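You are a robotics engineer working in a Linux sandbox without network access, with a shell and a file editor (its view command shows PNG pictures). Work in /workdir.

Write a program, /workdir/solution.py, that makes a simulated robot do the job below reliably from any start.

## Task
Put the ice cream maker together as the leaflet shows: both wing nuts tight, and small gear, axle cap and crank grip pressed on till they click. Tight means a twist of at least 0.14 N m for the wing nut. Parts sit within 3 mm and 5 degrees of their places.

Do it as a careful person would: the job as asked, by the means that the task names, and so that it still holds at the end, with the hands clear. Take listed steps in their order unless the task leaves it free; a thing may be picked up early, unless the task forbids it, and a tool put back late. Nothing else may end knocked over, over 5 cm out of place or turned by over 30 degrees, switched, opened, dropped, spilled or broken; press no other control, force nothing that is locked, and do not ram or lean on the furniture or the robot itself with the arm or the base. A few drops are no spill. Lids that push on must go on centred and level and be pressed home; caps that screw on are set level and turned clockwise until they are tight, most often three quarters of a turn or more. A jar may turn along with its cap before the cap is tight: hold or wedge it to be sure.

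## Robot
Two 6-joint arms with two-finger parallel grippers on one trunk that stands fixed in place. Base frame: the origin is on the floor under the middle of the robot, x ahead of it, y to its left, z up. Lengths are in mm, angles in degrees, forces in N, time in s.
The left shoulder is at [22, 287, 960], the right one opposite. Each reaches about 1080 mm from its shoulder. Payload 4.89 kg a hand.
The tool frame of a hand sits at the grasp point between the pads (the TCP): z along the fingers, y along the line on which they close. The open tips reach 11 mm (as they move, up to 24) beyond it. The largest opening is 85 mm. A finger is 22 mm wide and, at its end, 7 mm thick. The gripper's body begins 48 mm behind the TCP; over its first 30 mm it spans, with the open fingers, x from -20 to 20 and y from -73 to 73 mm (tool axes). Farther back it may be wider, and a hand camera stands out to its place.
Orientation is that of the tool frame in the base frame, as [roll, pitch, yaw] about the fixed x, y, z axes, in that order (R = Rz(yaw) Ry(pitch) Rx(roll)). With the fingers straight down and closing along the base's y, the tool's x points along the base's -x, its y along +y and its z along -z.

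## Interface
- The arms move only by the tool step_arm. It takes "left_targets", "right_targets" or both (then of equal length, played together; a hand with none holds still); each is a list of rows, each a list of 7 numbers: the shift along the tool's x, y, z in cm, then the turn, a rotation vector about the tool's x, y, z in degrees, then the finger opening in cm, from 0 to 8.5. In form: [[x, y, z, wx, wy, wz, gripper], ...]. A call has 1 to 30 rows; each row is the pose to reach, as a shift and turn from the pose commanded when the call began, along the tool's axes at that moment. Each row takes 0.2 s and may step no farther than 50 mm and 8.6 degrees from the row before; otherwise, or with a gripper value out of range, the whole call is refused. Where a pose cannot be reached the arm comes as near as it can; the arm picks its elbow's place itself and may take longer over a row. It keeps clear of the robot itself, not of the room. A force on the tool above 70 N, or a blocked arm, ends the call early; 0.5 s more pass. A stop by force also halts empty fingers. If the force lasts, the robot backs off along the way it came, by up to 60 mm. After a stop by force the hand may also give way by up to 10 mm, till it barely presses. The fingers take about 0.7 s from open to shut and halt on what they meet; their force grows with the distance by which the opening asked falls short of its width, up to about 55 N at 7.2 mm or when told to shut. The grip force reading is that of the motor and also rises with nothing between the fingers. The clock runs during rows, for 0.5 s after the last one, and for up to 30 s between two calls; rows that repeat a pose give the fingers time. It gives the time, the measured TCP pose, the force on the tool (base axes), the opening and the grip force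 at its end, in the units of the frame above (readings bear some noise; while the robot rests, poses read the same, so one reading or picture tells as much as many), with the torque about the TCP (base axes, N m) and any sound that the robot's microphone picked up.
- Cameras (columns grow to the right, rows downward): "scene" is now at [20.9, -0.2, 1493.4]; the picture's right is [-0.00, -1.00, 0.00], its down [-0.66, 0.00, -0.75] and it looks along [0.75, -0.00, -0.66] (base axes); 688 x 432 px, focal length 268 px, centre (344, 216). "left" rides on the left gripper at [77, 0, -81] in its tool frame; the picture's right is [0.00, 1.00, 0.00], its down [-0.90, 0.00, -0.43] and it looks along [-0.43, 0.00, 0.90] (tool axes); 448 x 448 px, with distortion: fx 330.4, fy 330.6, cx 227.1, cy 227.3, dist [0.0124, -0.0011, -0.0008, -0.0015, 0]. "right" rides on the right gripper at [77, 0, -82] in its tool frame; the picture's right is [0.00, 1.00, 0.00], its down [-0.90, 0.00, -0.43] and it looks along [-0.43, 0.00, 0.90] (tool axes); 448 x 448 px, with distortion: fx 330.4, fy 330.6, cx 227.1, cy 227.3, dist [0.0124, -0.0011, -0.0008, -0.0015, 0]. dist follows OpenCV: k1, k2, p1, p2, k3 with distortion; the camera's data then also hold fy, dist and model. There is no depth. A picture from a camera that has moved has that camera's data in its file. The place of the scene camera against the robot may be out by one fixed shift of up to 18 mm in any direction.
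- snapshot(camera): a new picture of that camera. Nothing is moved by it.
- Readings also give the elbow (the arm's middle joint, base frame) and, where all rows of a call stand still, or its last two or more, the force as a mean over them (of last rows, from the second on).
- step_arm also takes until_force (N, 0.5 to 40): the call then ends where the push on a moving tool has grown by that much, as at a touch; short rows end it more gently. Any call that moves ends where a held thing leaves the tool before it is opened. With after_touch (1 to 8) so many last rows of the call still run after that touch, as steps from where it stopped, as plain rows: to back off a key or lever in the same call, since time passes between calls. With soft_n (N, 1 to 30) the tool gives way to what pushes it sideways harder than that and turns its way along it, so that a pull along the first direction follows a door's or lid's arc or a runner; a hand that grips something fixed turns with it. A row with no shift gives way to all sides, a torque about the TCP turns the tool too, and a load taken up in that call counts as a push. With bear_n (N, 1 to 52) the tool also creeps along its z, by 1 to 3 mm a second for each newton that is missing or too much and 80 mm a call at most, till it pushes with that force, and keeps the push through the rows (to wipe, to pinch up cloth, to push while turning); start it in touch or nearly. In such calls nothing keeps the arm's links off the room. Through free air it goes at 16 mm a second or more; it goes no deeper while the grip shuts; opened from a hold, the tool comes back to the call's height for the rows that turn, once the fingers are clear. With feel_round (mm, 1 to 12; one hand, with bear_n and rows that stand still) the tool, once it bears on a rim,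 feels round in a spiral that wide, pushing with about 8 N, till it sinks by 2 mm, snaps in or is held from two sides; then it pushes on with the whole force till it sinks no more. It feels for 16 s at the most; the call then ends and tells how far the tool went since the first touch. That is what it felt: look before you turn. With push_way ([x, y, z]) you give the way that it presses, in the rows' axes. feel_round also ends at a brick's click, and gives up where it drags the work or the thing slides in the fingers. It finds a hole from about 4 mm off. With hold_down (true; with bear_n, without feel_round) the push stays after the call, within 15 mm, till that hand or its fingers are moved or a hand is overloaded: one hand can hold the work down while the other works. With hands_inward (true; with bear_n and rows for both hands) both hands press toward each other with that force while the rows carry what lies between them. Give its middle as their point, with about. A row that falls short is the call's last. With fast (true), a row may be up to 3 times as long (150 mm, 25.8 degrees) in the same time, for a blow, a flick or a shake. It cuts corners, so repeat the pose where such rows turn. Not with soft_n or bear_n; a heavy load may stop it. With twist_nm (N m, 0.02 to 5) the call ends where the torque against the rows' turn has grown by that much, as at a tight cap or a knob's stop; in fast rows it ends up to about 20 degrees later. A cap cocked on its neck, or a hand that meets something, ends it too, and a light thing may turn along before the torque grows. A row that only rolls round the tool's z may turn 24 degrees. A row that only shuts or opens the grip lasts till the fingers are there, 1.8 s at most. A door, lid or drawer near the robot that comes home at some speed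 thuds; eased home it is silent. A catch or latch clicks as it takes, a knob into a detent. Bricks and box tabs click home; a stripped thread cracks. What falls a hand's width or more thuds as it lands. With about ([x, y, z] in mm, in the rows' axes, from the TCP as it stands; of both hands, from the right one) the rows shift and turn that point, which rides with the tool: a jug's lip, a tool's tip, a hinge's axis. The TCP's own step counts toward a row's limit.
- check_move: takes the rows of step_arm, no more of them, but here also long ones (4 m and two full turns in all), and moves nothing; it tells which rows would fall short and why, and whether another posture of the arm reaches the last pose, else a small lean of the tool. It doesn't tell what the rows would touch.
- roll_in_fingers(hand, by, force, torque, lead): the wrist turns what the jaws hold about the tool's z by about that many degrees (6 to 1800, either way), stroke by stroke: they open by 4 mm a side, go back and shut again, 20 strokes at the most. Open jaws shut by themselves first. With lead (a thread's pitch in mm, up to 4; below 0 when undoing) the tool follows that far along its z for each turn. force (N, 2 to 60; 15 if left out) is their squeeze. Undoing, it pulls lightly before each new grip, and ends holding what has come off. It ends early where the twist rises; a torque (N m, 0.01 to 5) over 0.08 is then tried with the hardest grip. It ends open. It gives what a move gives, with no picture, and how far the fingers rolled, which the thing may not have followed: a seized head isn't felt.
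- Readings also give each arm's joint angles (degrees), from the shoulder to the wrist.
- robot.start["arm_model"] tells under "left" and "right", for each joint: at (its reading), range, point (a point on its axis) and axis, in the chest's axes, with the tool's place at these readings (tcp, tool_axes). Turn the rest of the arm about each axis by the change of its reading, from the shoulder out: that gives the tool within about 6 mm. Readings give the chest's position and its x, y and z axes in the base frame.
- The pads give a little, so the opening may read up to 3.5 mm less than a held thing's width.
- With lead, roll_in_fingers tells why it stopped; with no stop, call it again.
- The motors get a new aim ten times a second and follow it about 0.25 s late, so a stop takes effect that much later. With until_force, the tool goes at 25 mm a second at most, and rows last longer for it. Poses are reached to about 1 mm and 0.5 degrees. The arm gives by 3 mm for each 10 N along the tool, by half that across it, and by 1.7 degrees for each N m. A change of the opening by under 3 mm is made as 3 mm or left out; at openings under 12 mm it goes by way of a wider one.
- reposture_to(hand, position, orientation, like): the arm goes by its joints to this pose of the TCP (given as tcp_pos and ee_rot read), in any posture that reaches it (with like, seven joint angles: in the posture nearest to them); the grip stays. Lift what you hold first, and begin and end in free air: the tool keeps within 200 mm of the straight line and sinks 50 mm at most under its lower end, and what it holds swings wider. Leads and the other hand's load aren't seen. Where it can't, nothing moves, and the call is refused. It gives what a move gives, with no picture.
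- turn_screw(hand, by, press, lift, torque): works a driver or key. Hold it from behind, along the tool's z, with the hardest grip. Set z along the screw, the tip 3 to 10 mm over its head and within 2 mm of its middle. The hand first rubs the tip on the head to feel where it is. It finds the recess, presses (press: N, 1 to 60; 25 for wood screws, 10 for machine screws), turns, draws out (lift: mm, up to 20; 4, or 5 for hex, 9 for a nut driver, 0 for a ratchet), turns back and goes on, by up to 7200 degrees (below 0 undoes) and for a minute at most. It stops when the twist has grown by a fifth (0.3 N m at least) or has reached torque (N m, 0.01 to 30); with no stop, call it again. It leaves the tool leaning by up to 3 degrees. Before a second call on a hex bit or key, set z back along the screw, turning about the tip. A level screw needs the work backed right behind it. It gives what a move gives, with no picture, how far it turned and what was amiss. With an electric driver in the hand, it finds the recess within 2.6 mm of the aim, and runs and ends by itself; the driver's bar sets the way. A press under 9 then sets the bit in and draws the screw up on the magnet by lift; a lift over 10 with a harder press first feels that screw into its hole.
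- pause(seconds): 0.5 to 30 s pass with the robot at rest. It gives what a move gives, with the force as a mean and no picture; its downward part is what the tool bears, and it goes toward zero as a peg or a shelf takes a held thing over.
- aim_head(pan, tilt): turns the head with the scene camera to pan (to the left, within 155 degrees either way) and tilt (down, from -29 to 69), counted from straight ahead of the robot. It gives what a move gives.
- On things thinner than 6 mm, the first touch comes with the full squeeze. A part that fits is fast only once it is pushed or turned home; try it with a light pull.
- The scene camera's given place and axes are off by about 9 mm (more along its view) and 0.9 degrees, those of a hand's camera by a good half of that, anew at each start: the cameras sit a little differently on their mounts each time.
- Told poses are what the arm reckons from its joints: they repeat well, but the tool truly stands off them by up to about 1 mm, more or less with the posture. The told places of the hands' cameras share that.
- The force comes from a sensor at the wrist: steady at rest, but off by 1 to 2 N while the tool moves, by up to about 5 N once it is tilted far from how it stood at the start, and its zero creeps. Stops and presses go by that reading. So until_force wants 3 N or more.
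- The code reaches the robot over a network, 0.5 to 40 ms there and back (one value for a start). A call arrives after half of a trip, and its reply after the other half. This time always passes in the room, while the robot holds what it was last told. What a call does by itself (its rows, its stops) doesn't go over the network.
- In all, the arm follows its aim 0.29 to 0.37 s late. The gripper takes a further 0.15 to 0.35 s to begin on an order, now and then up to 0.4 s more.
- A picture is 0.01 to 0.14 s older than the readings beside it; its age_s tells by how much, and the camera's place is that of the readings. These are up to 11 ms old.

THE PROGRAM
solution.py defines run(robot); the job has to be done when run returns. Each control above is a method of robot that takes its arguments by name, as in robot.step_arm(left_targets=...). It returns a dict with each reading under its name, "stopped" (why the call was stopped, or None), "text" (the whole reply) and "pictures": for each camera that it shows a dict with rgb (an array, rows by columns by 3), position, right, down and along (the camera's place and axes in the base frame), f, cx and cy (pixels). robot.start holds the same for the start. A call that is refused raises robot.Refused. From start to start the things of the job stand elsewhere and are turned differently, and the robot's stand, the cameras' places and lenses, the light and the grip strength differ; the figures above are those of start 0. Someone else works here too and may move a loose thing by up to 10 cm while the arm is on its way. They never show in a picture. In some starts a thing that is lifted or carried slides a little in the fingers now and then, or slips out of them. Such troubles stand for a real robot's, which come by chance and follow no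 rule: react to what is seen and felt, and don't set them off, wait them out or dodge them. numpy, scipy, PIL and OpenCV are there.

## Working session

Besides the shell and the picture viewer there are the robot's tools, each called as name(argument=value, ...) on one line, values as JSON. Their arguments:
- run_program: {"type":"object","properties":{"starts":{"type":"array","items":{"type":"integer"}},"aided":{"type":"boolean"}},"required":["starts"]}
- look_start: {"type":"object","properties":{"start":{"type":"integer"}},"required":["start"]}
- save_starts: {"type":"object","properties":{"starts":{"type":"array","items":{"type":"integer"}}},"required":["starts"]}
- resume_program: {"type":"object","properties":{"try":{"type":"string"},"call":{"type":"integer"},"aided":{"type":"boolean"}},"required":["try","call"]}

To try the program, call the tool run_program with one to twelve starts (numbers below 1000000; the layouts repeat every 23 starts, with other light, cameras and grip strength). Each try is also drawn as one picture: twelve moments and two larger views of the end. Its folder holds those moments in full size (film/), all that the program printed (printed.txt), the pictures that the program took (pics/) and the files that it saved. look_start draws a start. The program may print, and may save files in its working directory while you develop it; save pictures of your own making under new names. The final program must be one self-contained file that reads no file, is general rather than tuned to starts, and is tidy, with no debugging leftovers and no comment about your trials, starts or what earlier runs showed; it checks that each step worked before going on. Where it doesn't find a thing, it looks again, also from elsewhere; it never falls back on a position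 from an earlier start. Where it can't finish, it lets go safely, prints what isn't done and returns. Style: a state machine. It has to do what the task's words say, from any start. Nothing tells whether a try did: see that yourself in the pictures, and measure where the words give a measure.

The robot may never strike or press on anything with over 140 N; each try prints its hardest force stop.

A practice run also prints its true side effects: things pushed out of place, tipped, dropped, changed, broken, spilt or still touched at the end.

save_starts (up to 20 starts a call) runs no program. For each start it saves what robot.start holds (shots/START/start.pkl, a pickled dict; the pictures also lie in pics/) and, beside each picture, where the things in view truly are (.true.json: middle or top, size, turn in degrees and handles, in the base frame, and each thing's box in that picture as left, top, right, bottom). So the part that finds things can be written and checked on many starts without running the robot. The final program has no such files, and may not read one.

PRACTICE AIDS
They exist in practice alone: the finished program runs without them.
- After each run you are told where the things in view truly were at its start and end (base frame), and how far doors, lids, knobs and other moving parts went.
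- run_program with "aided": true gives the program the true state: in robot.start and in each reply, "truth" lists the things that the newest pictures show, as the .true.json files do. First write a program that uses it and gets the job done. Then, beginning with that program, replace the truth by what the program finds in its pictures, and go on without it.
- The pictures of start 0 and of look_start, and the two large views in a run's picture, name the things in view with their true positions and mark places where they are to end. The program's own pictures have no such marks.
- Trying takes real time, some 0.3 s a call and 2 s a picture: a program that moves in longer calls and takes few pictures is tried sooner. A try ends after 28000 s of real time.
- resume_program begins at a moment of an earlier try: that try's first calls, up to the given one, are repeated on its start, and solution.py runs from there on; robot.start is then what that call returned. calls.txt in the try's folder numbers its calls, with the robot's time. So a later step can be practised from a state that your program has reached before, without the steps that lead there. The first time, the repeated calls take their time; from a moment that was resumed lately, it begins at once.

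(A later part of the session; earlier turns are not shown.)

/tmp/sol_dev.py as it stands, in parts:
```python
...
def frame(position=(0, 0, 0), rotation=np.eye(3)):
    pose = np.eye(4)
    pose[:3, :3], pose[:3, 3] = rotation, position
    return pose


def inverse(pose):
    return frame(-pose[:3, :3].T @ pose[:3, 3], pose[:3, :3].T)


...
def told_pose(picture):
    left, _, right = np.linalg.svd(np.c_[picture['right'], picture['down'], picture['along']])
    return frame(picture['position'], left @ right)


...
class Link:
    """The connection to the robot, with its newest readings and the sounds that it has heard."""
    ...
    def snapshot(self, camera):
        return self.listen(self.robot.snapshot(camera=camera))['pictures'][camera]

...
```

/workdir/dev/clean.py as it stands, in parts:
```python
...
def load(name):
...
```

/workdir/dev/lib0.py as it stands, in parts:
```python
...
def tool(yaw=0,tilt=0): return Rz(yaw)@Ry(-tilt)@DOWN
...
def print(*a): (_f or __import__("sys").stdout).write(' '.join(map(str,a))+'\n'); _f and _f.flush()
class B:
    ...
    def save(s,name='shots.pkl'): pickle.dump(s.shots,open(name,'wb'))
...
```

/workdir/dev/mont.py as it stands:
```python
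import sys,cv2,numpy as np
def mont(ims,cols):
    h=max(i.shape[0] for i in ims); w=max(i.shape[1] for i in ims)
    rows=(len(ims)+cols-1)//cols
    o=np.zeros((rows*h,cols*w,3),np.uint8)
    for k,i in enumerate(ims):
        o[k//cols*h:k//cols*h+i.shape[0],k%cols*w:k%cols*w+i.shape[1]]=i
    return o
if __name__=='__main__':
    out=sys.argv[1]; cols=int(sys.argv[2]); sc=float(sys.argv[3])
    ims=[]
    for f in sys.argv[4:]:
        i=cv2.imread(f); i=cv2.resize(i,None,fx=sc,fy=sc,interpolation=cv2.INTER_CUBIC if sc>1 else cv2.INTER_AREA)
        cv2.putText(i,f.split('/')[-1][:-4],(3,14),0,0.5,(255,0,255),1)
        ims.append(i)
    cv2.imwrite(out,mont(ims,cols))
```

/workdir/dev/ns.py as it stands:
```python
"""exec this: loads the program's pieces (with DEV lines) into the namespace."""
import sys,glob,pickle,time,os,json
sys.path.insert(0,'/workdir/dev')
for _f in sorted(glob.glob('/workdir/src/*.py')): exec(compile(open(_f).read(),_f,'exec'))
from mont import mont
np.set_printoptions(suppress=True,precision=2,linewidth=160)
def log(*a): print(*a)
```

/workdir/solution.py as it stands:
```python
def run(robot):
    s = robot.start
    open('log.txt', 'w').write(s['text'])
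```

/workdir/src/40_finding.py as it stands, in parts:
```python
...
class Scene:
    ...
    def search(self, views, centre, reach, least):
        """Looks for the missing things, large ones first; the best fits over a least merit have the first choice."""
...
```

```bash
cd /workdir; cp dev/keep/final_036.py solution.py; diff dev/keep/final_036.py dev/keep/final_044.py; for s in 289 291 293; do echo; echo == $s; sed -n 60,125p runs/044_start$s/calls.txt | awk '{printf "%s:%s%s ", $1,$2,($4=="snapshot"?"P":"")}'; done
```

```text
676a677,680
> def turned_over(shape, pose):
>     return pose @ frame(2 * shape.middle, UPSIDE_DOWN)
> 
> 
750a755,767
> def mouth_signs(pose, views):
>     """Over 0 if a lying can points as a pose says: its mouth looks dark and uneven, its bottom smooth."""
>     disc, signs = np.vstack([circle(radius, 12) for radius in (8, 18, 28)]), 0
>     for view, way in itertools.product(views, (1, -1)):
>         points = apply(pose, np.c_[disc, np.full(len(disc), CAN.middle[2] * (1 + way))])
>         facing, seen = way * pose[:3, 2] @ unit(view.eye - points.mean(axis=0)), in_sight(view, points)
>         if facing > 0.1 and seen.mean() > 0.4:
>             pixels = view.project(points[seen])[0][None]
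>             unevenness = np.log(view.sample(pixels).mean(axis=-1).clip(0) + 8).std()
>             signs += way * facing * (look_up(view.colours['dark'], pixels).mean() / 255 + unevenness - 0.55)
>     return signs
> 
> 
762c779,782
<     """A part: its pose if known, its pose in the tool's frame while held, its step once built in."""
---
>     """A part: its pose if known, its pose in the tool's frame while held, and its step once built in.
> 
>     It is fast once it has clicked or borne its twist, and done once it has been looked at after that.
>     """
767c787
<         self.step, self.fast, self.fallen = None, False, False
---
>         self.step, self.fast, self.done, self.fallen = None, False, False, False
1502c1522
< MOST_PECKS = 13
---
> MOST_PECKS, MOST_STOPS = 13, 5
1594c1614
<         done = [thing.step for thing in self.scene.things if thing.fast] if self.scene else []
---
>         done = [thing.step for thing in self.scene.things if thing.done] if self.scene else []
1633a1654,1655
>         if self.step.name == 'can' and tilt_of(pose) > 60 and mouth_signs(pose, views) < 0:
>             pose = turned_over(thing.shape, pose)
1868c1890
<         loose_strokes, twist = min(2 * (nut.pose[2, 3] - self.seat()[2, 3]) - 3, 10), 0
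---
>         loose_strokes, twist, stops = min(2 * (nut.pose[2, 3] - self.seat()[2, 3]) - 3, 10), 0, 0
1872c1894
<             while rolled() < end - 5 and not twist:
---
>             while rolled() < end - 5 and not twist and stops < 8 * MOST_STOPS:
1875c1897
<                 twist = self.tighten(slack)
---
>                 twist, stops = self.tighten(slack), stops + 1
1879a1902,1903
>         nut.fast = twist > TIGHT and stops <= MOST_STOPS
>         print(f'The {self.step.title} has borne {twist:.2f} N m.')
1883d1906
<         nut.fast = twist > TIGHT
1885,1886c1908
<             raise Trouble('the nut is not tight')
<         print(f'The {self.step.title} is tight: {twist:.2f} N m.')
---
>             raise Trouble('the nut ran stiffly, so its twist tells nothing' if twist else 'the nut is not tight')
1927c1949
<             thing.pose, thing.step = thing.pose @ frame(UP * 10, UPSIDE_DOWN), None
---
>             thing.pose, thing.step = turned_over(thing.shape, thing.pose), None
1944c1966,1967
<             self.scene.built('cap').fast = False
---
>             cap = self.scene.built('cap')
>             cap.fast = cap.done = False
1971a1995,1997
>         if thing.fast and step.name == 'nut' and score > SEEN and off[2] > 4:
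>             thing.fast = False
>             raise Trouble('the nut sticks above its seat')
1972a1999
>             thing.done = True
1982,1983c2009,2010
<         thing.fast = not step.proud
<         return self.choose if thing.fast else self.press if step.press else self.steady
---
>         thing.done = not step.proud
>         return self.choose if thing.done else self.press if step.press else self.steady

== 289
60:132.8 61:134.3 62:136.2 63:140.6 64:143.5 65:143.5P 66:146.5 67:146.6P 68:153.5 69:154.4 70:156.1 71:157.9 72:159.3 73:161.2 74:162.5 75:162.5P 76:164.4 77:166.2 78:167.6 79:169.5 80:170.8 81:172.6 82:174.0 83:175.9 84:177.2 85:177.2P 86:178.6 87:180.1 88:182.1 89:183.4 90:185.3 91:186.7 92:188.6 93:189.9 94:191.8 95:193.2 96:194.9 97:196.3 98:198.2 99:199.3 100:200.7 101:202.5 102:205.1 103:207.0 104:211.4 105:214.9 106:217.5 107:219.5 108:220.7 109:221.9 110:223.4 111:225.4 112:227.7 113:227.7P 114:231.1 115:231.2P 116:237.4 117:237.5P 118:240.9 119:242.0 120:243.5 121:245.1 122:246.4 123:250.7 124:254.0 125:254.1P 
== 291
60:128.6 61:130.1 62:131.6 63:135.9 64:139.2 65:139.2P 66:142.1 67:142.2P 68:149.3 69:150.6 70:152.3 71:153.6 72:155.4 73:156.7 74:156.7P 75:158.5 76:160.2 77:161.6 78:163.4 79:164.7 80:166.5 81:167.7 82:169.5 83:170.8 84:170.8P 85:172.6 86:174.3 87:175.7 88:177.4 89:178.7 90:180.5 91:181.8 92:183.6 93:184.9 94:186.7 95:187.9 96:189.6 97:191.2 98:192.9 99:195.4 100:197.1 101:201.4 102:205.1 103:207.6 104:209.6 105:210.7 106:212.1 107:213.6 108:215.5 109:217.5 110:217.6P 111:220.9 112:221.0P 113:226.6 114:226.7P 115:230.0 116:231.7 117:233.2 118:234.5 119:238.8 120:242.1 121:242.1P 122:245.1 123:245.1P 124:252.0 125:252.9 
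== 293
60:131.5P 61:136.8 62:141.2 63:141.2P 64:144.5 65:145.6 66:147.3 67:148.7 68:150.0 69:154.2 70:157.7 71:157.7P 72:160.6 73:160.6P 74:167.5 75:168.8 76:170.5 77:171.9 78:173.6 79:174.9 80:174.9P 81:176.7 82:178.4 83:179.7 84:181.4 85:182.7 86:184.4 87:185.8 88:187.5 89:188.8 90:188.8P 91:190.6 92:192.3 93:193.6 94:195.3 95:196.6 96:198.4 97:199.7 98:201.5 99:202.9 100:204.7 101:206.0 102:207.7 103:208.9 104:210.6 105:213.1 106:214.8 107:219.1 108:222.7 109:225.2 110:227.2 111:229.1 112:230.6 113:232.0 114:233.9 115:238.3 116:241.5 117:241.5P 118:244.8 119:244.8P 120:248.1 121:248.1P 122:250.5 123:250.5P 124:253.0 125:253.0P 
```

View /workdir/runs/044_start293/film.png

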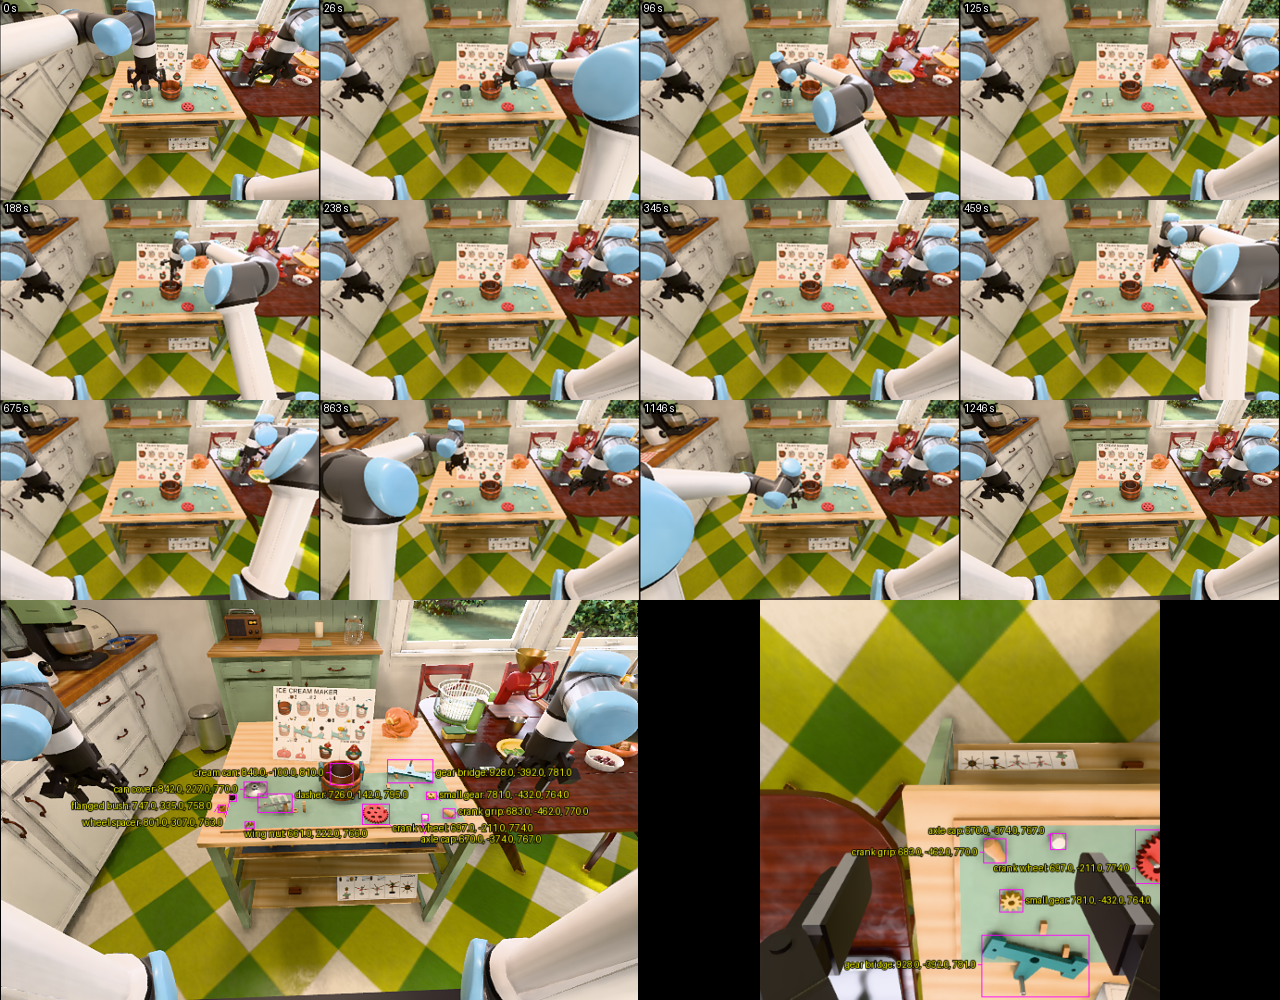

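```bash
cd /workdir && python3 - <<'E'
from PIL import Image
import json,glob,os
W=Image.new('RGB',(448*4,448*3))
for r,(s,ks) in enumerate(((289,(65,67,75,85)),(291,(65,67,74,84)),(293,(71,73,80,90)))):
    calls=[int(l.split()[0]) for l in open('runs/044_start%d/calls.txt'%s) if 'snapshot' in l]
    fs=sorted(f for f in glob.glob('runs/044_start%d/pics/*.png'%s) if not os.path.basename(f).startswith('000'))
    fs.sort(key=lambda f:int(os.path.basename(f).split('_')[0]))
    for i,k in enumerate(ks):
        f=fs[calls.index(k)]; j=json.load(open(f[:-4]+'.json')); print(s,k,os.path.basename(f),j['position'],j['along'])
        W.paste(Image.open(f).rotate(180),(448*i,448*r))
W.save('/tmp/p.png')
E
```

```text
289 65 081_left.png [874.6, 134.8, 1123.9] [-0.1129, -0.1176, -0.9866]
289 67 083_left.png [873.5, 136.0, 1082.8] [-0.1119, -0.1272, -0.9856]
289 75 093_left.png [871.7, 136.6, 1011.7] [-0.1122, -0.1268, -0.9856]
289 85 104_left.png [868.9, 132.4, 1012.8] [-0.1035, -0.1164, -0.9878]
291 65 081_left.png [913.8, 58.4, 1122.4] [-0.0833, 0.146, -0.9858]
291 67 083_left.png [913.2, 57.4, 1080.7] [-0.0842, 0.1544, -0.9844]
291 74 091_left.png [912.5, 57.7, 1016.4] [-0.0842, 0.1545, -0.9844]
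291 84 103_left.png [908.7, 58.4, 1016.1] [-0.0818, 0.1519, -0.985]
293 71 088_right.png [841.7, -37.1, 1118.0] [-0.0038, -0.2953, -0.9554]
293 73 090_right.png [841.8, -37.6, 1075.4] [-0.004, -0.2954, -0.9554]
293 80 098_right.png [840.1, -38.3, 1011.8] [-0.0043, -0.2957, -0.9553]
293 90 110_right.png [842.3, -38.5, 1012.0] [-0.0065, -0.2924, -0.9563]
```

View /tmp/p.png

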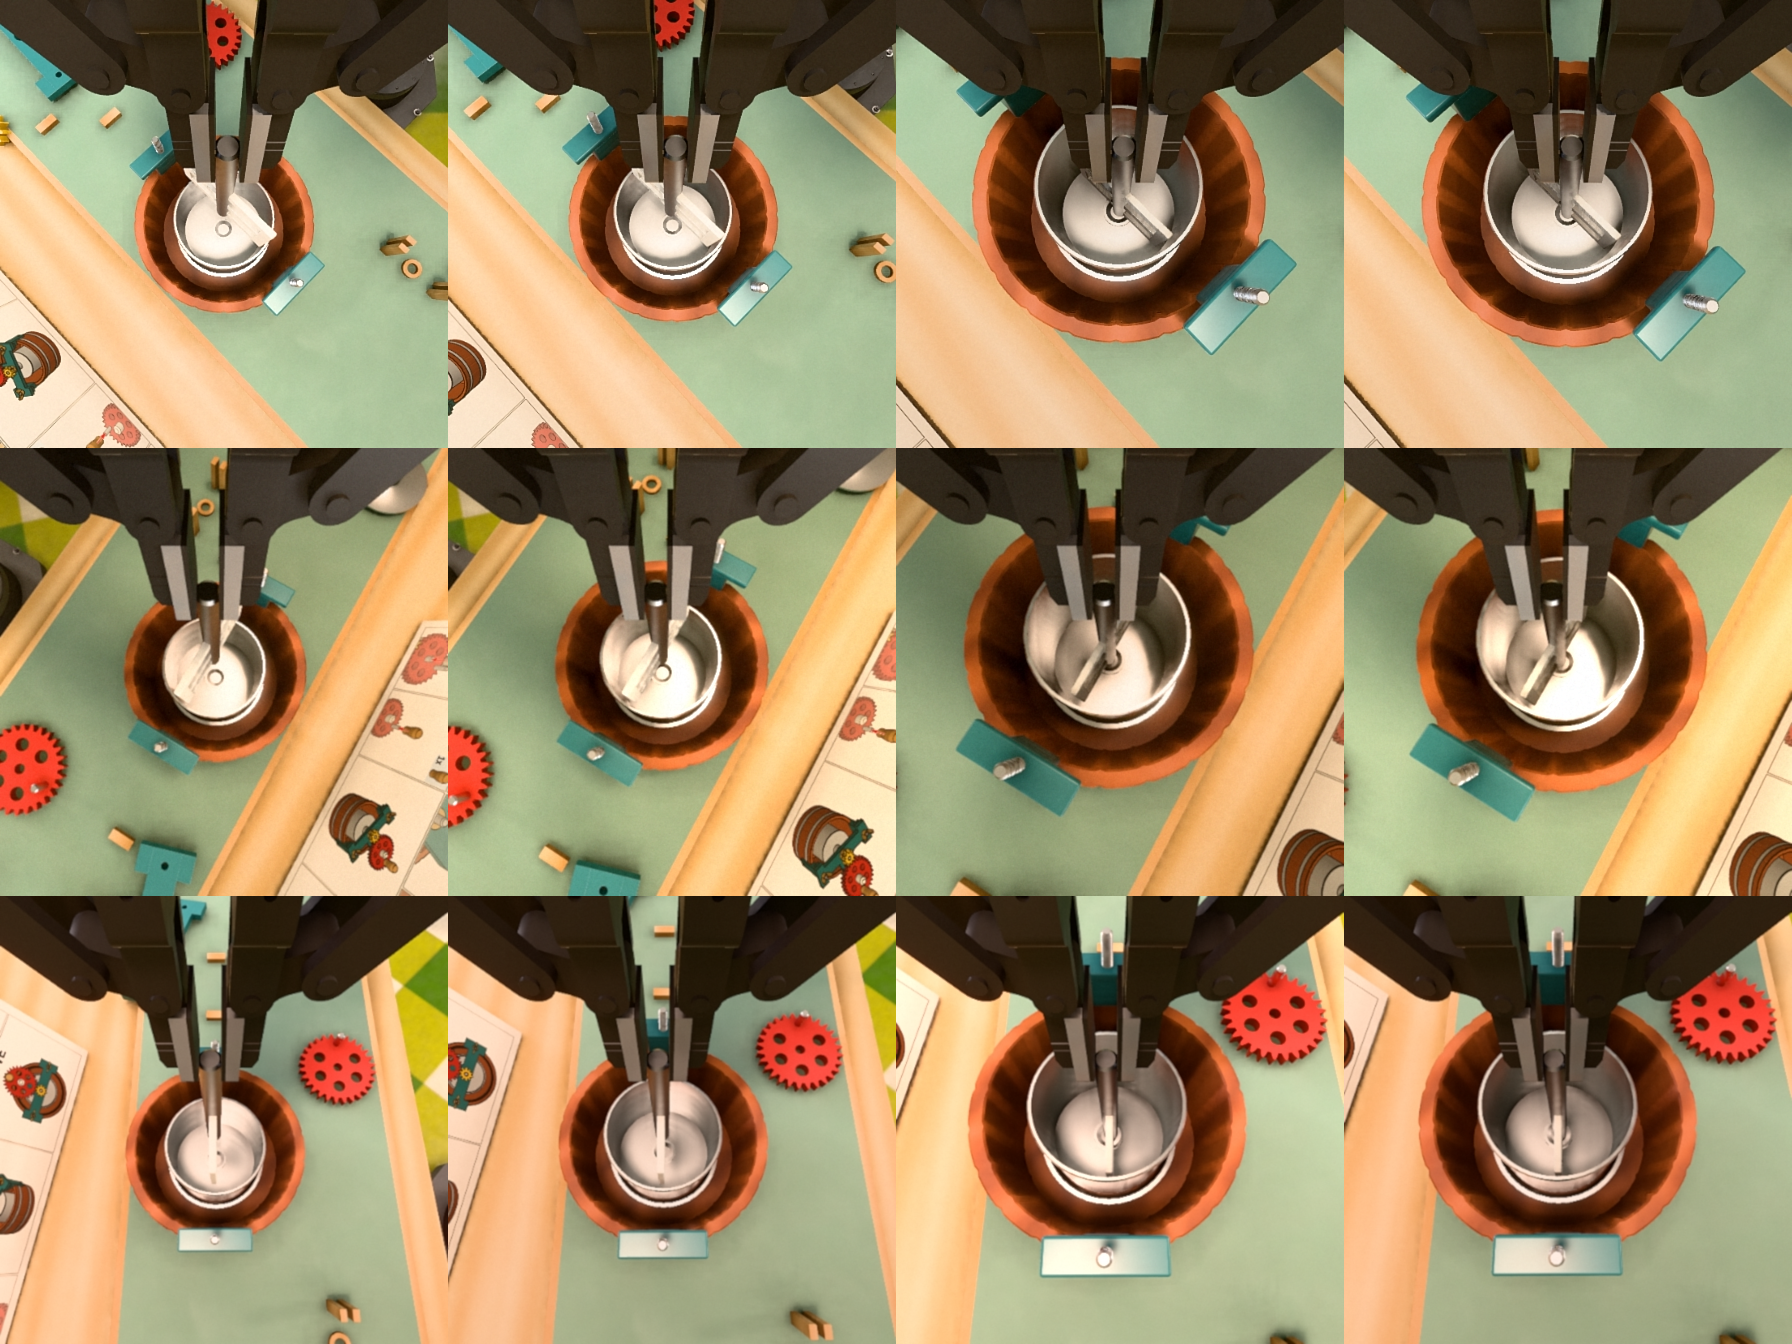

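```bash
cd /workdir && cat > dev/x1.py <<'E'
def run(robot):
    s = robot.start; out = [s['text']]
    h = 'left' if s['left_tcp_pos'][0] > s['right_tcp_pos'][0] else 'right'
    def tell(tag):
        r = robot.snapshot(camera=h)
        for t in r.get('truth') or []:
            if t['name'].endswith(('dasher', 'can', 'tub')): out.append('%s %s %s yaw %s tilt %s z %s' % (tag, t['name'], t['centre'], t['yaw'], t['tilt'], t['foot_top_z']))
    tell('now')
    open('log.txt', 'w').write('\n'.join(out))
E
cp dev/x1.py solution.py
```

```text
(no output)
```

resume_program(try="044_start291", call=70, aided=true)

```text
start 291: the program ran to its end; ended at 152 s after 1 calls; force stops 0; side effects: ic dasher is still touched; picture: runs/048_start291/film.png
truly, at the start (base frame, mm): cream can middle [950.0, 277.0, 798.0], turned 11.0 degrees; dasher middle [775.0, 270.0, 820.0], turned -90.0 degrees; can cover middle [945.0, 408.0, 770.0], turned 154.0 degrees; gear bridge middle [940.0, -155.0, 786.0], turned 107.0 degrees; flanged bush middle [847.0, 393.0, 767.0], turned -76.0 degrees; wheel spacer middle [773.0, 440.0, 763.0], turned 25.0 degrees; crank wheel middle [765.0, -80.0, 774.0], turned -90.0 degrees; wing nut middle [836.0, 220.0, 766.0], turned -39.0 degrees; wing nut middle [701.0, 424.0, 766.0], turned -114.0 degrees; small gear middle [883.0, -265.0, 764.0], turned 84.0 degrees; axle cap middle [716.0, -160.0, 767.0], turned 81.0 degrees; crank grip middle [773.0, -184.0, 770.0], turned -43.0 degrees; ice cream maker tub middle [890.0, 100.0, 824.0], turned -90.0 degrees; ice cream maker work board middle [840.0, 100.0, 774.0], turned -90.0 degrees
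truly, at the end (base frame, mm): cream can middle [890.0, 99.0, 810.0], turned 7.0 degrees; dasher middle [890.0, 100.0, 835.0], turned 91.0 degrees; gear bridge middle [940.0, -155.0, 786.0], turned 107.0 degrees; crank wheel middle [765.0, -80.0, 774.0], turned -90.0 degrees; wing nut middle [838.0, 218.0, 766.0], turned -39.0 degrees; small gear middle [883.0, -265.0, 764.0], turned 84.0 degrees; axle cap middle [716.0, -160.0, 767.0], turned 81.0 degrees; crank grip middle [776.0, -181.0, 770.0], turned 35.0 degrees; ice cream maker tub middle [890.0, 100.0, 824.0], turned -90.0 degrees; ice cream maker work board middle [840.0, 100.0, 774.0], turned -90.0 degrees; ice cream maker leaflet middle [1149.0, 64.0, 883.0], turned -91.0 degrees; herb stand work board middle [925.0, 100.0, 513.0], turned -90.0 degrees
```

```bash
cd /workdir; cp dev/keep/final_036.py solution.py; cat runs/048_start291/log.txt | grep -v "^right\|^chest\|^head"; grep -n "^== insert dasher" -B12 -A22 runs/038_start281/log.txt | grep -v "  track" | cut -c1-210
```

```text
time: 152.3
left_tcp_pos: [887.2, 103.4, 913.2]
left_ee_rot: [-179.7, -15.5, -60.0]
left_wrist_force: [-0.6, -1.0, 1.6]
left_ft_torque: [0.11, -0.15, 0.05]
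left_width: 9.9
left_gripper_force: 53.1
left_joint angles: [9.0, 53.8, 0.0, 48.2, 112.2, 78.2, 130.1]
left_elbow: [398.0, 359.9, 1210.8]
left joints allow a turn about the tool's z of: [300.0, -40.0]
stopped in row 6 (left hand): the force on the tool changed by as much as was asked; the commanded pose now lies on the row's line, as far along as the tool got
now cream can [890.0, 99.0, 810.0] yaw 7.0 tilt 0 z [771.0, 849.0]
now dasher [890.0, 100.0, 835.0] yaw 91.0 tilt 1 z [774.0, 895.0]
now ice cream maker tub [890.0, 100.0, 824.0] yaw -90.0 tilt 0 z [759.0, 889.0]
89-    . 60 [127.0] l n14 {'until_force': 4.5} p[725.5, 112.8, 883.5] F[0.1, 0.7, -0.2] T[-0.11, 0.05, 0.06] w20.3  
90-    . 61 [128.7] l n2  p[725.6, 112.7, 883.5] F[0.5, 0.7, -0.1] T[-0.1, 0.07, 0.08] w10.1  
91-    . 62 [130.1] l n4 {'until_force': 15} p[725.7, 112.9, 897.6] F[0.1, 0.5, -1.7] T[-0.02, 0.05, 0.06] w10.1  
92-== line_up dasher call 62 time 130.1
93-    . 63 [132.1] l n6  p[726.0, 112.5, 1047.9] F[0.3, 1.1, -1.7] T[-0.11, 0.07, 0.08] w10.1  
94-    . 64 [136.5] l n19  p[807.9, -3.2, 1026.5] F[-0.6, -0.3, -0.3] T[0.03, -0.07, -0.01] w10.1  
95-    . 65 [139.4] l n11  p[838.2, -43.8, 1021.6] F[-0.9, -1.0, 0.4] T[0.18, -0.1, 0.02] w10.1  
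97-held 0.22 slip [-0.2 -0.2  0. ] moved [0.14 0.24 0.04] [-0.33 -0.25  0.03] [839.2 -50.7 896.3] tilt 0.5 yaw -0.6 #11
98-    truth dasher [839.0, -51.0, 958.0] yaw 89.0 tilt 1 z [897.0, 1018.0]; ice cream maker tub [840.0, -50.0, 824.0] yaw -90.0 tilt 0 z [759.0, 889.0]
99-machine 0.52 [840.3 -50.2 758.8] tilt 0.0 yaw 0.2 #12
100-  base can 0.36 [ 1.   0.1 12.6] tilt 1.4 yaw 74.6 #13
101:== insert dasher call 66 time 139.4
102-    . 67 [142.2] l n10 {'until_force': 5} p[837.3, -44.2, 980.4] F[-0.8, -0.4, 0.9] T[0.13, -0.08, 0.0] w10.1  
104-held 0.25 slip [-0.36 -0.03 -0.  ] moved [-0.06  0.34  0.08] [-0.21 -0.16  0.06] [839.  -50.5 855.2] tilt 0.3 yaw -0.3 #14
105-    truth dasher [839.0, -51.0, 917.0] yaw 90.0 tilt 0 z [856.0, 978.0]; ice cream maker tub [840.0, -50.0, 824.0] yaw -90.0 tilt 0 z [759.0, 889.0]
106-machine 0.47 [840.3 -50.  758.8] tilt 0.0 yaw 0.1 #15
107-  base can 0.38 [ 0.9  0.  12.6] tilt 1.4 yaw 74.6 #16
108-    . 69 [149.1] l n30 {'until_force': 4} p[837.4, -43.5, 909.9] F[-1.0, -0.8, 0.8] T[0.18, -0.12, 0.02] w10.1  
109-    . 70 [149.9] l n1 {'until_force': 4} p[837.4, -43.5, 909.9] F[-1.0, -0.8, 1.0] T[0.19, -0.11, 0.01] w10.1  
110-peck 0 off [-0.01  0.15] foot 25.86 gate 90
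111-    . 71 [152.0] l n8 {'until_force': 4} p[838.9, -43.7, 898.3] F[-0.4, -1.6, 2.4] T[0.28, -0.06, 0.0] w10.1 in row 8 (left hand): the force on the tool changed by as much as was asked; the commanded pose n
112-peck 0 off [-0.19 -0.26] foot 14.27 gate 20
113-seated 14.27 of 15
114-    . 72 [153.4] l n2  p[838.9, -43.7, 898.3] F[-0.4, -1.7, 1.8] T[0.32, -0.03, -0.01] w21.4  
115-    . 73 [155.3] l n6  p[832.4, -20.3, 952.8] F[-1.0, -1.0, 1.3] T[0.21, -0.11, 0.01] w21.4  
116-== check dasher call 73 time 155.3
117-    . 74 [159.4] l n17  p[754.6, -63.7, 966.2] F[1.3, -0.1, 0.2] T[0.0, 0.18, -0.03] w85.0  
118-    . 76 [162.4] l n11  p[786.3, 18.2, 966.4] F[-0.5, -1.1, 1.7] T[0.2, -0.03, 0.0] w85.0  
119-machine 0.45 [839.3 -49.8 758.6] tilt 0.0 yaw 0.1 #17
120-check 0.41 off [ 1.57  1.24 -0.86] tilt 0.92 yaw -0.5 #18
121-    truth dasher [841.0, -50.0, 835.0] yaw 90.0 tilt 0 z [774.0, 895.0]; ice cream maker tub [840.0, -50.0, 824.0] yaw -90.0 tilt 0 z [759.0, 889.0]
122-== choose dasher call 77 time 162.4
123-== look can cover call 77 time 162.4
```

```bash
cd /workdir; cat > dev/slides.py <<'E'
import glob,re,sys,numpy as np,collections
D=collections.defaultdict(list)
for g in sys.argv[1:]:
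  for f in sorted(glob.glob('/workdir/runs/%s/log.txt'%g)):
    L=open(f).read().splitlines()
    for i,l in enumerate(L[:-1]):
        if l.startswith('held') and L[i+1].startswith('    truth'):
            m=re.search(r'\[\s*([-\d.]+)\s+([-\d.]+)\s+([-\d.]+)\s*\] tilt ([\d.]+)',l); p=np.array(m.groups()[:3],float)
            ts=[(n,np.array(eval(c)),eval(z),float(t)) for n,c,t,z in re.findall(r'([a-z ]+) (\[[^]]*\]) yaw \S+ tilt (\S+) z (\[[^]]*\])',L[i+1][10:]) if 'tub' not in n]
            if not ts: continue
            n,c,z,t=min(ts,key=lambda t:np.linalg.norm(t[1]-p))
            if t<4 and abs(p[2]-z[0])<30: D[n.strip()].append((p[2]-z[0],f.split('/')[-2],l.split('#')[-1]))
for n,v in D.items():
    e=np.array([x[0] for x in v]); print('%-13s n %3d med %.1f sd %.1f'%(n,len(e),np.median(e),1.48*np.median(abs(e-np.median(e)))),' '.join('%.0f(%s/%s#%s)'%(x[0],x[1][:3],x[1][-3:],x[2]) for x in v if abs(x[0]-np.median(e))>2.5)[:420])
E
python3 dev/slides.py '027_*' '028_*' '029_*' '031_*' '032_*' '035_*' '038_*'; cat dev/notes.py | head -30; cat src/30_vision.py | sed -n '/^def agreement/,/^def calibrate/p'
```

```text
cream can     n 159 med 0.2 sd 0.7 10(032/236#24) 9(032/236#26)
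dasher        n 154 med 0.3 sd 1.0 
can cover     n  82 med 0.8 sd 0.7 7(027/154#20) 6(027/154#23) 6(027/154#26) 4(031/202#28) 4(035/254#27) 4(035/254#30)
gear bridge   n  79 med 0.8 sd 1.2 -2(028/174#30) 11(028/176#30) 5(029/178#33) 4(029/184#27)
wing nut      n 175 med 0.4 sd 0.7 
flanged bush  n  78 med 0.2 sd 0.7 
wheel spacer  n  67 med 0.1 sd 0.9 
small gear    n  69 med 0.2 sd 0.6 
crank wheel   n  71 med 0.4 sd 0.7 3(028/154#92) 4(038/282#99)
axle cap      n  81 med 0.4 sd 0.7 
crank grip    n  67 med 0.5 sd 0.9 -9(027/155#113) -3(031/213#121) 4(035/254#255) -3(038/282#126)
"""notes.py RUN k k k ...: overlays of noted fits -> /tmp/n.png"""
exec(open('/workdir/dev/ns.py').read())
run=sorted(glob.glob('/workdir/runs/%s*'%sys.argv[1]))[-1]; N=pickle.load(open(run+'/notes.pkl','rb'))
PIC=dict(zip([int(l.split()[0]) for l in open(run+'/calls.txt') if 'snapshot' in l],sorted([f for f in glob.glob(run+'/pics/*.png') if '/000_' not in f],key=lambda f:int(os.path.basename(f).split('_')[0]))))
def shp(v,f): return Shape((v.astype(float),f.astype(int)))
def view_of(n,pose,tool,hand):
    f=PIC[n[0]][:-4]; j=json.load(open(f+'.json')); j=j.get('camera',j)
    pic=dict(j,rgb=cv2.imread(f+'.png')[...,::-1]); 
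    if 'f' not in pic: pic['f']=pic['fx']
    return View(pic,pose,tool,[(shp(v,f_),p) for v,f_,p in hand])
def draw(v,items,size=400,pad=14,dots=True):
    P=np.vstack([v.outline(sh,po,500)[1] for sh,po in items])
    if len(P): c=(P.min(0)+P.max(0))/2; r=(P.max(0)-P.min(0)).max()/2+pad
    else: c,r=np.array([224,224]),224
    if os.environ.get('FULL'): c,r=np.array([224,224]),224
    sc=size/2/r; M=np.array([[-sc,0,size/2+sc*c[0]],[0,-sc,size/2+sc*c[1]]])
    im=cv2.warpAffine(np.ascontiguousarray(v.picture['rgb'][...,::-1]),M,(size,size),flags=cv2.INTER_CUBIC)
    if dots:
        for p in P@M[:,:2].T+M[:,2]: cv2.circle(im,tuple(np.round(p).astype(int)),1 if sc>4 else 0,(255,0,255),-1)
    return im
if __name__=='__main__' and len(sys.argv)>2:
    ims=[]; S=int(os.environ.get('S',380))
    for k in sys.argv[2:]:
        _,tag,views,items=N[int(k)]
        for vw in views:
            im=draw(view_of(*vw),[(shp(v,f),p) for v,f,p in items],S); cv2.putText(im,'%s %s c%d'%(k,tag,vw[0][0]),(4,16),0,.55,(0,255,255),1); ims.append(im)
    c=min(len(ims),int(os.environ.get('C',4))); ims+=[0*ims[0]]*(-len(ims)%c)
    cv2.imwrite('/tmp/n.png',np.vstack([np.hstack(ims[i:i+c]) for i in range(0,len(ims),c)]))
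def agreement(shape, pose, views):
    """The share of a shape's lines that lie on edges in the views."""
    hits, count = 0.0, 12
    for view in views:
        points, pixels, normals = view.outline(shape, pose, 400)
        if len(points) > 3:
            offsets, trust = view.edges_near(pixels, normals, 2)
            hits, count = hits + trust @ np.exp(-offsets ** 2), count + len(points)
    return hits / count


def slide(shape, pose, views, shifts, count=60):
    """How well a shape's lines meet edges after each of many small shifts."""
    total, seen = np.zeros(len(shifts)), 8
    for view in views:
        points, _, normals = view.outline(shape, pose, count)
        if len(points) < 4:
            continue
        xx, xy, yy = np.moveaxis(look_up(view.lines, view.project(points[:, None] + shifts)[0]), -1, 0)
        nx, ny = normals.T[..., None]
        total, seen = total + ((xx - yy) * (nx * nx - ny * ny) + 4 * xy * nx * ny).sum(axis=0), seen + len(points)
    return total / seen


def track(shape, pose, views, play, shifts, turned_poses=(), doubts=(0.06, 0.06), **how):
    """Refits a pose, and gives its agreement; one that is shifted or turned far must be better by doubts."""
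    slid = [(slide(shape, start, views, shifts), start) for start in (pose, *turned_poses)]
    fits = [(fit(shape, pose, views, play, count=240, **how), 0)]
    for scores, start in sorted(slid, key=lambda pair: -pair[0].max())[:3]:
        far = fit(shape, shifted(start, shifts[np.argmax(scores)]), views, np.multiply(play, 3), count=240, **how)
        fits.append((far, doubts[start is not pose]))
    rated = [(agreement(shape, one, views), doubt, one) for one, doubt in fits]
    log('    track', np.array([r[:2] for r in rated]).T.round(2).tolist()) if doubts[0] > 0.1 else 0  #DEV
    score, _, pose = max(rated, key=lambda rating: rating[0] - rating[1])
    return score, pose


def spun(pose, axis, angles, about):
    return [turned(pose, turn(axis, angle), about) for angle in angles]


def lattice(reach, step):
    """Shifts in a grid; reach holds the extents along x, y and z."""
    ticks = [np.arange(-(extent // step), extent // step + 1) * step for extent in reach]
    return np.stack(np.meshgrid(*ticks), -1).reshape(-1, 3).astype(float)


def calibrate(views):
```

```bash
cd /workdir && cat > /tmp/a.py <<'E'
exec(open('/workdir/dev/ns.py').read())
st=pickle.load(open('/workdir/shots/0/start.pkl','rb'))
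class R: start=st
L=Link(R); arms={h:Arm(L,h) for h in('left','right')}
for s,k in ((289,57),(291,57),(293,63)):
    run='/workdir/runs/044_start%d'%s
    calls=[int(l.split()[0]) for l in open(run+'/calls.txt') if 'snapshot' in l]
    fs=sorted([f for f in glob.glob(run+'/pics/*.png') if '/000_' not in f],key=lambda f:int(os.path.basename(f).split('_')[0]))
    for c,f in zip(calls,fs):
        if k-9<=c<=k+12:
            h=f[:-4].split('_')[-1]; pic=json.load(open(f[:-4]+'.json')); tool=told_pose(pic)@inverse(arms[h].mount)
            print(s,c,os.path.basename(f),tool[:3,3].round(1),'ahead60',(tool@frame((0,0,60)))[:3,3].round(1),'lean',round(np.degrees(np.arccos(-tool[2,2]))))
E
python3 /tmp/a.py
```

```text
289 49 061_left.png [798.7  34.2 935.4] ahead60 [809.9  51.6 879.1] lean 20
289 51 063_left.png [762.  103.5 934.5] ahead60 [783.1 102.5 878.3] lean 21
289 53 066_left.png [668.7 261.9 966.9] ahead60 [677.4 262.8 907.5] lean 8
289 55 068_left.png [708.  325.  966.8] ahead60 [710.6 316.3 907.5] lean 9
289 57 071_left.png [740.1 285.2 944. ] ahead60 [728.6 273.1 886.4] lean 16
289 65 081_left.png [ 838.2   98.5 1024.3] ahead60 [850.2 110.2 966.7] lean 16
289 67 083_left.png [837.4  98.5 983.6] ahead60 [849.3 109.8 925.8] lean 16
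291 50 062_left.png [848.5  31.2 934.8] ahead60 [859.4  49.1 878.5] lean 20
291 52 064_left.png [810.5 101.  934.1] ahead60 [831.6 100.8 877.9] lean 21
291 54 067_left.png [717.5 260.4 967.4] ahead60 [726.4 261.4 908.1] lean 9
291 56 069_left.png [756.2 323.7 967.4] ahead60 [759.  315.5 908. ] lean 8
291 58 072_left.png [785.  251.1 943.7] ahead60 [777.  265.3 886. ] lean 16
291 65 081_left.png [ 888.2  103.6 1023.1] ahead60 [896.5  89.4 965.4] lean 16
291 67 083_left.png [887.5 103.4 981.8] ahead60 [895.8  89.8 924. ] lean 15
293 55 068_right.png [ 761.6 -102.5  934.6] ahead60 [ 782.7 -101.9  878.5] lean 21
293 58 072_left.png [684.6 110.6 968.1] ahead60 [690.4 104.  908.7] lean 8
293 60 074_left.png [676.7  38.8 967.7] ahead60 [684.3  43.5 908.3] lean 9
293 63 078_right.png [727.   80.7 946. ] ahead60 [726.9  72.1 886.6] lean 8
293 71 088_right.png [ 841.3 -101.8 1025.8] ahead60 [840.9 -93.1 966.5] lean 8
293 73 090_right.png [ 841.4 -102.3  983.2] ahead60 [841.  -93.6 923.9] lean 8
```

```bash
cd /workdir && sed -n '/^class View/,/^def agreement/p' src/30_vision.py; grep -n "^DASHER\|^CAN\b\|^CAN_MARK\|^COVER" -A3 src/20_shapes.py
```

```text
class View:
    """A picture with its camera's pose; blockers are (shape, pose) pairs that may hide things."""

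    def __init__(self, picture, pose, tool=None, hand=()):
        self.picture, self.pose, self.tool, self.hand, self.blockers = picture, pose, tool, list(hand), list(hand)
        self.rgb, self.colours = np.asarray(picture['rgb'], np.float32), None
        self.focal = np.array([picture['f'], picture.get('fy', picture['f'])], float)
        self.centre = np.array([picture['cx'], picture['cy']], float)
        self.lens = np.array(picture.get('dist', np.zeros(5)), float)
        self.size = np.array(self.rgb.shape[1::-1])
        self.smooth = cv2.GaussianBlur(self.rgb, (0, 0), 0.6)
        level = self.smooth.mean(axis=2, keepdims=True) + 40
        dx, dy = (cv2.Scharr(self.smooth, -1, *order) / (32 * level) for order in ((1, 0), (0, 1)))
        lines = np.stack([dot(dx, dx), dot(dx, dy), dot(dy, dy)], -1)
        self.lines = cv2.GaussianBlur(lines / (lines[..., :1] + lines[..., 2:] + 0.05 ** 2), (0, 0), 0.8)

    @property
    def eye(self):
        return self.pose[:3, 3]

    def project(self, points):
        """Pixels and depths of points in the base frame."""
        local = (np.asarray(points, float) - self.eye) @ self.pose[:3, :3]
        depth = np.maximum(local[..., 2], 1.0)
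        x, y = local[..., 0] / depth, local[..., 1] / depth
        k1, k2, p1, p2, _ = self.lens
        near = x * x + y * y < 2
        r2 = near * (x * x + y * y)
        gain = 1 + r2 * (k1 + k2 * r2)
        u = x * gain + near * (2 * p1 * x * y + p2 * (r2 + 2 * x * x))
        v = y * gain + near * (2 * p2 * x * y + p1 * (r2 + 2 * y * y))
        return np.stack([u, v], -1) * self.focal + self.centre, depth

    def inside(self, pixels, margin=3):
        return np.all((pixels > margin) & (pixels < self.size - 1 - margin), axis=-1)

    def sample(self, pixels):
        return cv2.remap(self.smooth, pixels.astype(np.float32), None, cv2.INTER_CUBIC,
                         borderMode=cv2.BORDER_REPLICATE)

    def hidden(self, points, things):
        """Which points lie behind a face of the given (shape, pose) pairs."""
        rays = points - self.eye
        length = np.linalg.norm(rays, axis=1)
        rays = rays / length[:, None]
        covered = np.zeros(len(points), bool)
        for shape, pose in things:
            to_middle = apply(pose, shape.middle) - self.eye
            along = np.clip(rays @ to_middle, 0, length)
            close = np.linalg.norm(rays * along[:, None] - to_middle, axis=1) < shape.radius
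            close = np.flatnonzero(close & ~covered)
            if len(close) == 0:
                continue
            eye = apply(inverse(pose), self.eye)
            front = shape.facing(eye)
            a, b, c = shape.vertices[shape.faces[front].T] - eye
            local = rays[close] @ pose[:3, :3]
            ray, face = np.nonzero((local @ np.cross(a, b).T < 0) & (local @ np.cross(b, c).T < 0)
                                   & (local @ np.cross(c, a).T < 0))
            normal = shape.normals[front][face]
            reach = np.einsum('ij,ij->i', normal, a[face]) / np.einsum('ij,ij->i', normal, local[ray])
            covered[close[ray[reach < length[close[ray]] - 0.4]]] = True
        return covered

    def outline(self, shape, pose, count=160):
        """Points on the lines that a shape would show: places, pixels, normals in the picture."""
        front = shape.facing(apply(inverse(pose), self.eye))[shape.sides]
        lines = shape.edges[(front[:, 0] != front[:, 1]) | (shape.sharp & front[:, 0])]
        ends = apply(pose, shape.vertices)[lines]
        pixels, _ = self.project(ends)
        step = pixels[:, 1] - pixels[:, 0]
        length = np.clip(np.linalg.norm(step, axis=1), 1e-6, 500)
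        total = np.cumsum(length)
        count = int(min(count, total[-1] / 1.5)) + 1
        spot = (np.arange(count) + 0.5) * total[-1] / count
        line = np.searchsorted(total, spot)
        share = 1 - (total[line] - spot) / length[line]
        points = ends[line, 0] + share[:, None] * (ends[line, 1] - ends[line, 0])
        pixels, depth = self.project(points)
        keep = self.inside(pixels) & (depth > 20)
        keep[keep] = ~self.hidden(points[keep], [(shape, pose)] + self.blockers)
        return points[keep], pixels[keep], unit(step[line[keep]][:, ::-1] * (1, -1))

    def edge_profile(self, pixels, normals, reach):
        """Offsets along the normals, and how strongly a line runs across each offset."""
        offsets = np.arange(-2 * reach - 1, 2 * reach + 2) / 2
        spots = pixels[:, None] + offsets[:, None] * normals[:, None]
        side = normals[:, None, ::-1] * (0.8, -0.8)
        one, other = self.sample(spots + side), self.sample(spots - side)
        mean = (one + other) / 2
        across = np.linalg.norm(mean[:, 2:] - mean[:, :-2], axis=2)
        lengthwise = np.linalg.norm(one - other, axis=2)[:, 1:-1] / 1.6
        return offsets[1:-1], np.maximum(across - lengthwise, 0) / (mean[:, 1:-1].mean(axis=2) + 40)

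    def edges_near(self, pixels, normals, reach):
        """For each outline point, the offset of the likeliest edge and its trust from 0 to 1."""
        offsets, strength = self.edge_profile(pixels, normals, reach)
        before, here, after = strength[:, :-2], strength[:, 1:-1], strength[:, 2:]
        trust = (here >= before) * (here >= after) * here ** 2 / (here ** 2 + 0.07 ** 2)
        best = np.argmax(trust * here ** 0.3 * np.exp(-(offsets[1:-1] / reach) ** 2), axis=1)
        before, here, after, trust = (a[np.arange(len(best)), best] for a in (before, here, after, trust))
        nudge = 0.25 * (after - before) / np.maximum(2 * here - before - after, 1e-6)
        return offsets[1:-1][best] + np.clip(nudge, -0.25, 0.25), trust

    def gradient(self, points, normals):
        """How far each point's pixel goes along its normal for a shift of the point."""
        local = (points - self.eye) @ self.pose[:3, :3]
        slope = np.c_[normals, -np.einsum('ij,ij->i', normals, local[:, :2]) / local[:, 2]]
        return slope * (self.focal[0] / local[:, 2:]) @ self.pose[:3, :3].T


def nudged(pose, numbers, about):
    """A pose after a shift and a turn about a point, given as six numbers."""
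    return shifted(turned(pose, Rotation.from_rotvec(numbers[3:], degrees=True).as_matrix(), about), numbers[:3])


def sightings(view, shape, pose, reach, count):
    """Outline points, their offsets to the nearest edges, these edges' weights and the slopes."""
    points, pixels, normals = view.outline(shape, pose, count)
    if len(points) < 4:
        return np.zeros((0, 3)), np.zeros(0), np.zeros(0), np.zeros((0, 3))
    offsets, trust = view.edges_near(pixels, normals, reach)
    return points, offsets, trust * min(2, 80 / len(points)), view.gradient(points, normals)


def slopes(points, gradient, about):
    return np.c_[gradient, np.radians(np.cross(points - about, gradient))]


def robust_step(matrix, offsets, weights, stiffness, so_far, reach):
    """The least-squares step that heeds the edges that agree, against a spring to the first guess."""
    step = np.zeros(matrix.shape[1])
    for scale in np.geomspace(reach, reach / 4, 6):
        heed = weights / (1 + ((offsets - matrix @ step) / scale) ** 2)
        step = np.linalg.solve(matrix.T @ (matrix * heed[:, None]) + stiffness,
                               matrix.T @ (heed * offsets) - stiffness @ so_far)
    return step


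def fit(shape, pose, views, play, reaches=(4, 3, 2, 2), count=160, axes=np.eye(3), pivot=None):
    """Fits a pose to the edges in views; play is how far a pivot may shift along axes and turn about them."""
    basis = np.kron(np.eye(2), axes)
    stiffness, moved = basis @ np.diag(np.array(play, float) ** -2) @ basis.T, np.zeros(6)
    for reach in reaches:
        about = apply(pose, shape.middle if pivot is None else pivot)
        seen = [sightings(view, shape, pose, reach, count) for view in views]
        points, offsets, weights, gradient = map(np.concatenate, zip(*seen))
        step = robust_step(slopes(points, gradient, about), offsets, weights, stiffness, moved, reach)
        pose, moved = nudged(pose, step, about), moved + step
    return pose


def agreement(shape, pose, views):
57:CAN = Shape(lathe([(42.3, 0), (42.6, 77), (39.9, 78.2), (41.3, 2)], count=48), tube([(8.3, 2), (8.3, 8)], 5.5))
58:DASHER = Shape(post(4.8, 0, 121), *[box((-2, 2), (-36.5, 36.5), z) for z in ((5, 14), (29.5, 38), (53, 61.5))],
59-               *both_ends(box((-2, 2), (28.5, 36.5), (5, 61.5))))
60:COVER = Shape(tube([(40, 0), (40, 5.3), (44.3, 5.3), (44.3, 7.1), (11.7, 11.5), (11.7, 21.5)], 5, 48))
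61-BRIDGE = Shape(prism([(-14, -87.7), (14, -87.7), (14, -20), (64.8, -12.5), (69.8, -7.8), (69.8, 7.8), (64.8, 12.5),
62-                      (14, 20), (14, 87.7), (-14, 87.7)], 0, 8.7, (0, 0)),
63-               *both_ends(box((14, 26.7), (63, 87.7), (0, 8.7)), box((-26.7, -14), (63, 87.7), (0, 8.7)),
--
81:CAN_MARK = Shape(lathe([(42.6, 77), (39.9, 78.2), (41.2, 77)], closed=True, count=48))
82-BRIDGE_MARK = Shape(post(4.7, 8.7, 39, (AXLE_X, 0)))
83-WHEEL_MARK = Shape(post(3.9, 10, 30, (PIN_X, 0)), rod(6.7, 9.9, 10, (-24, 0)))
```

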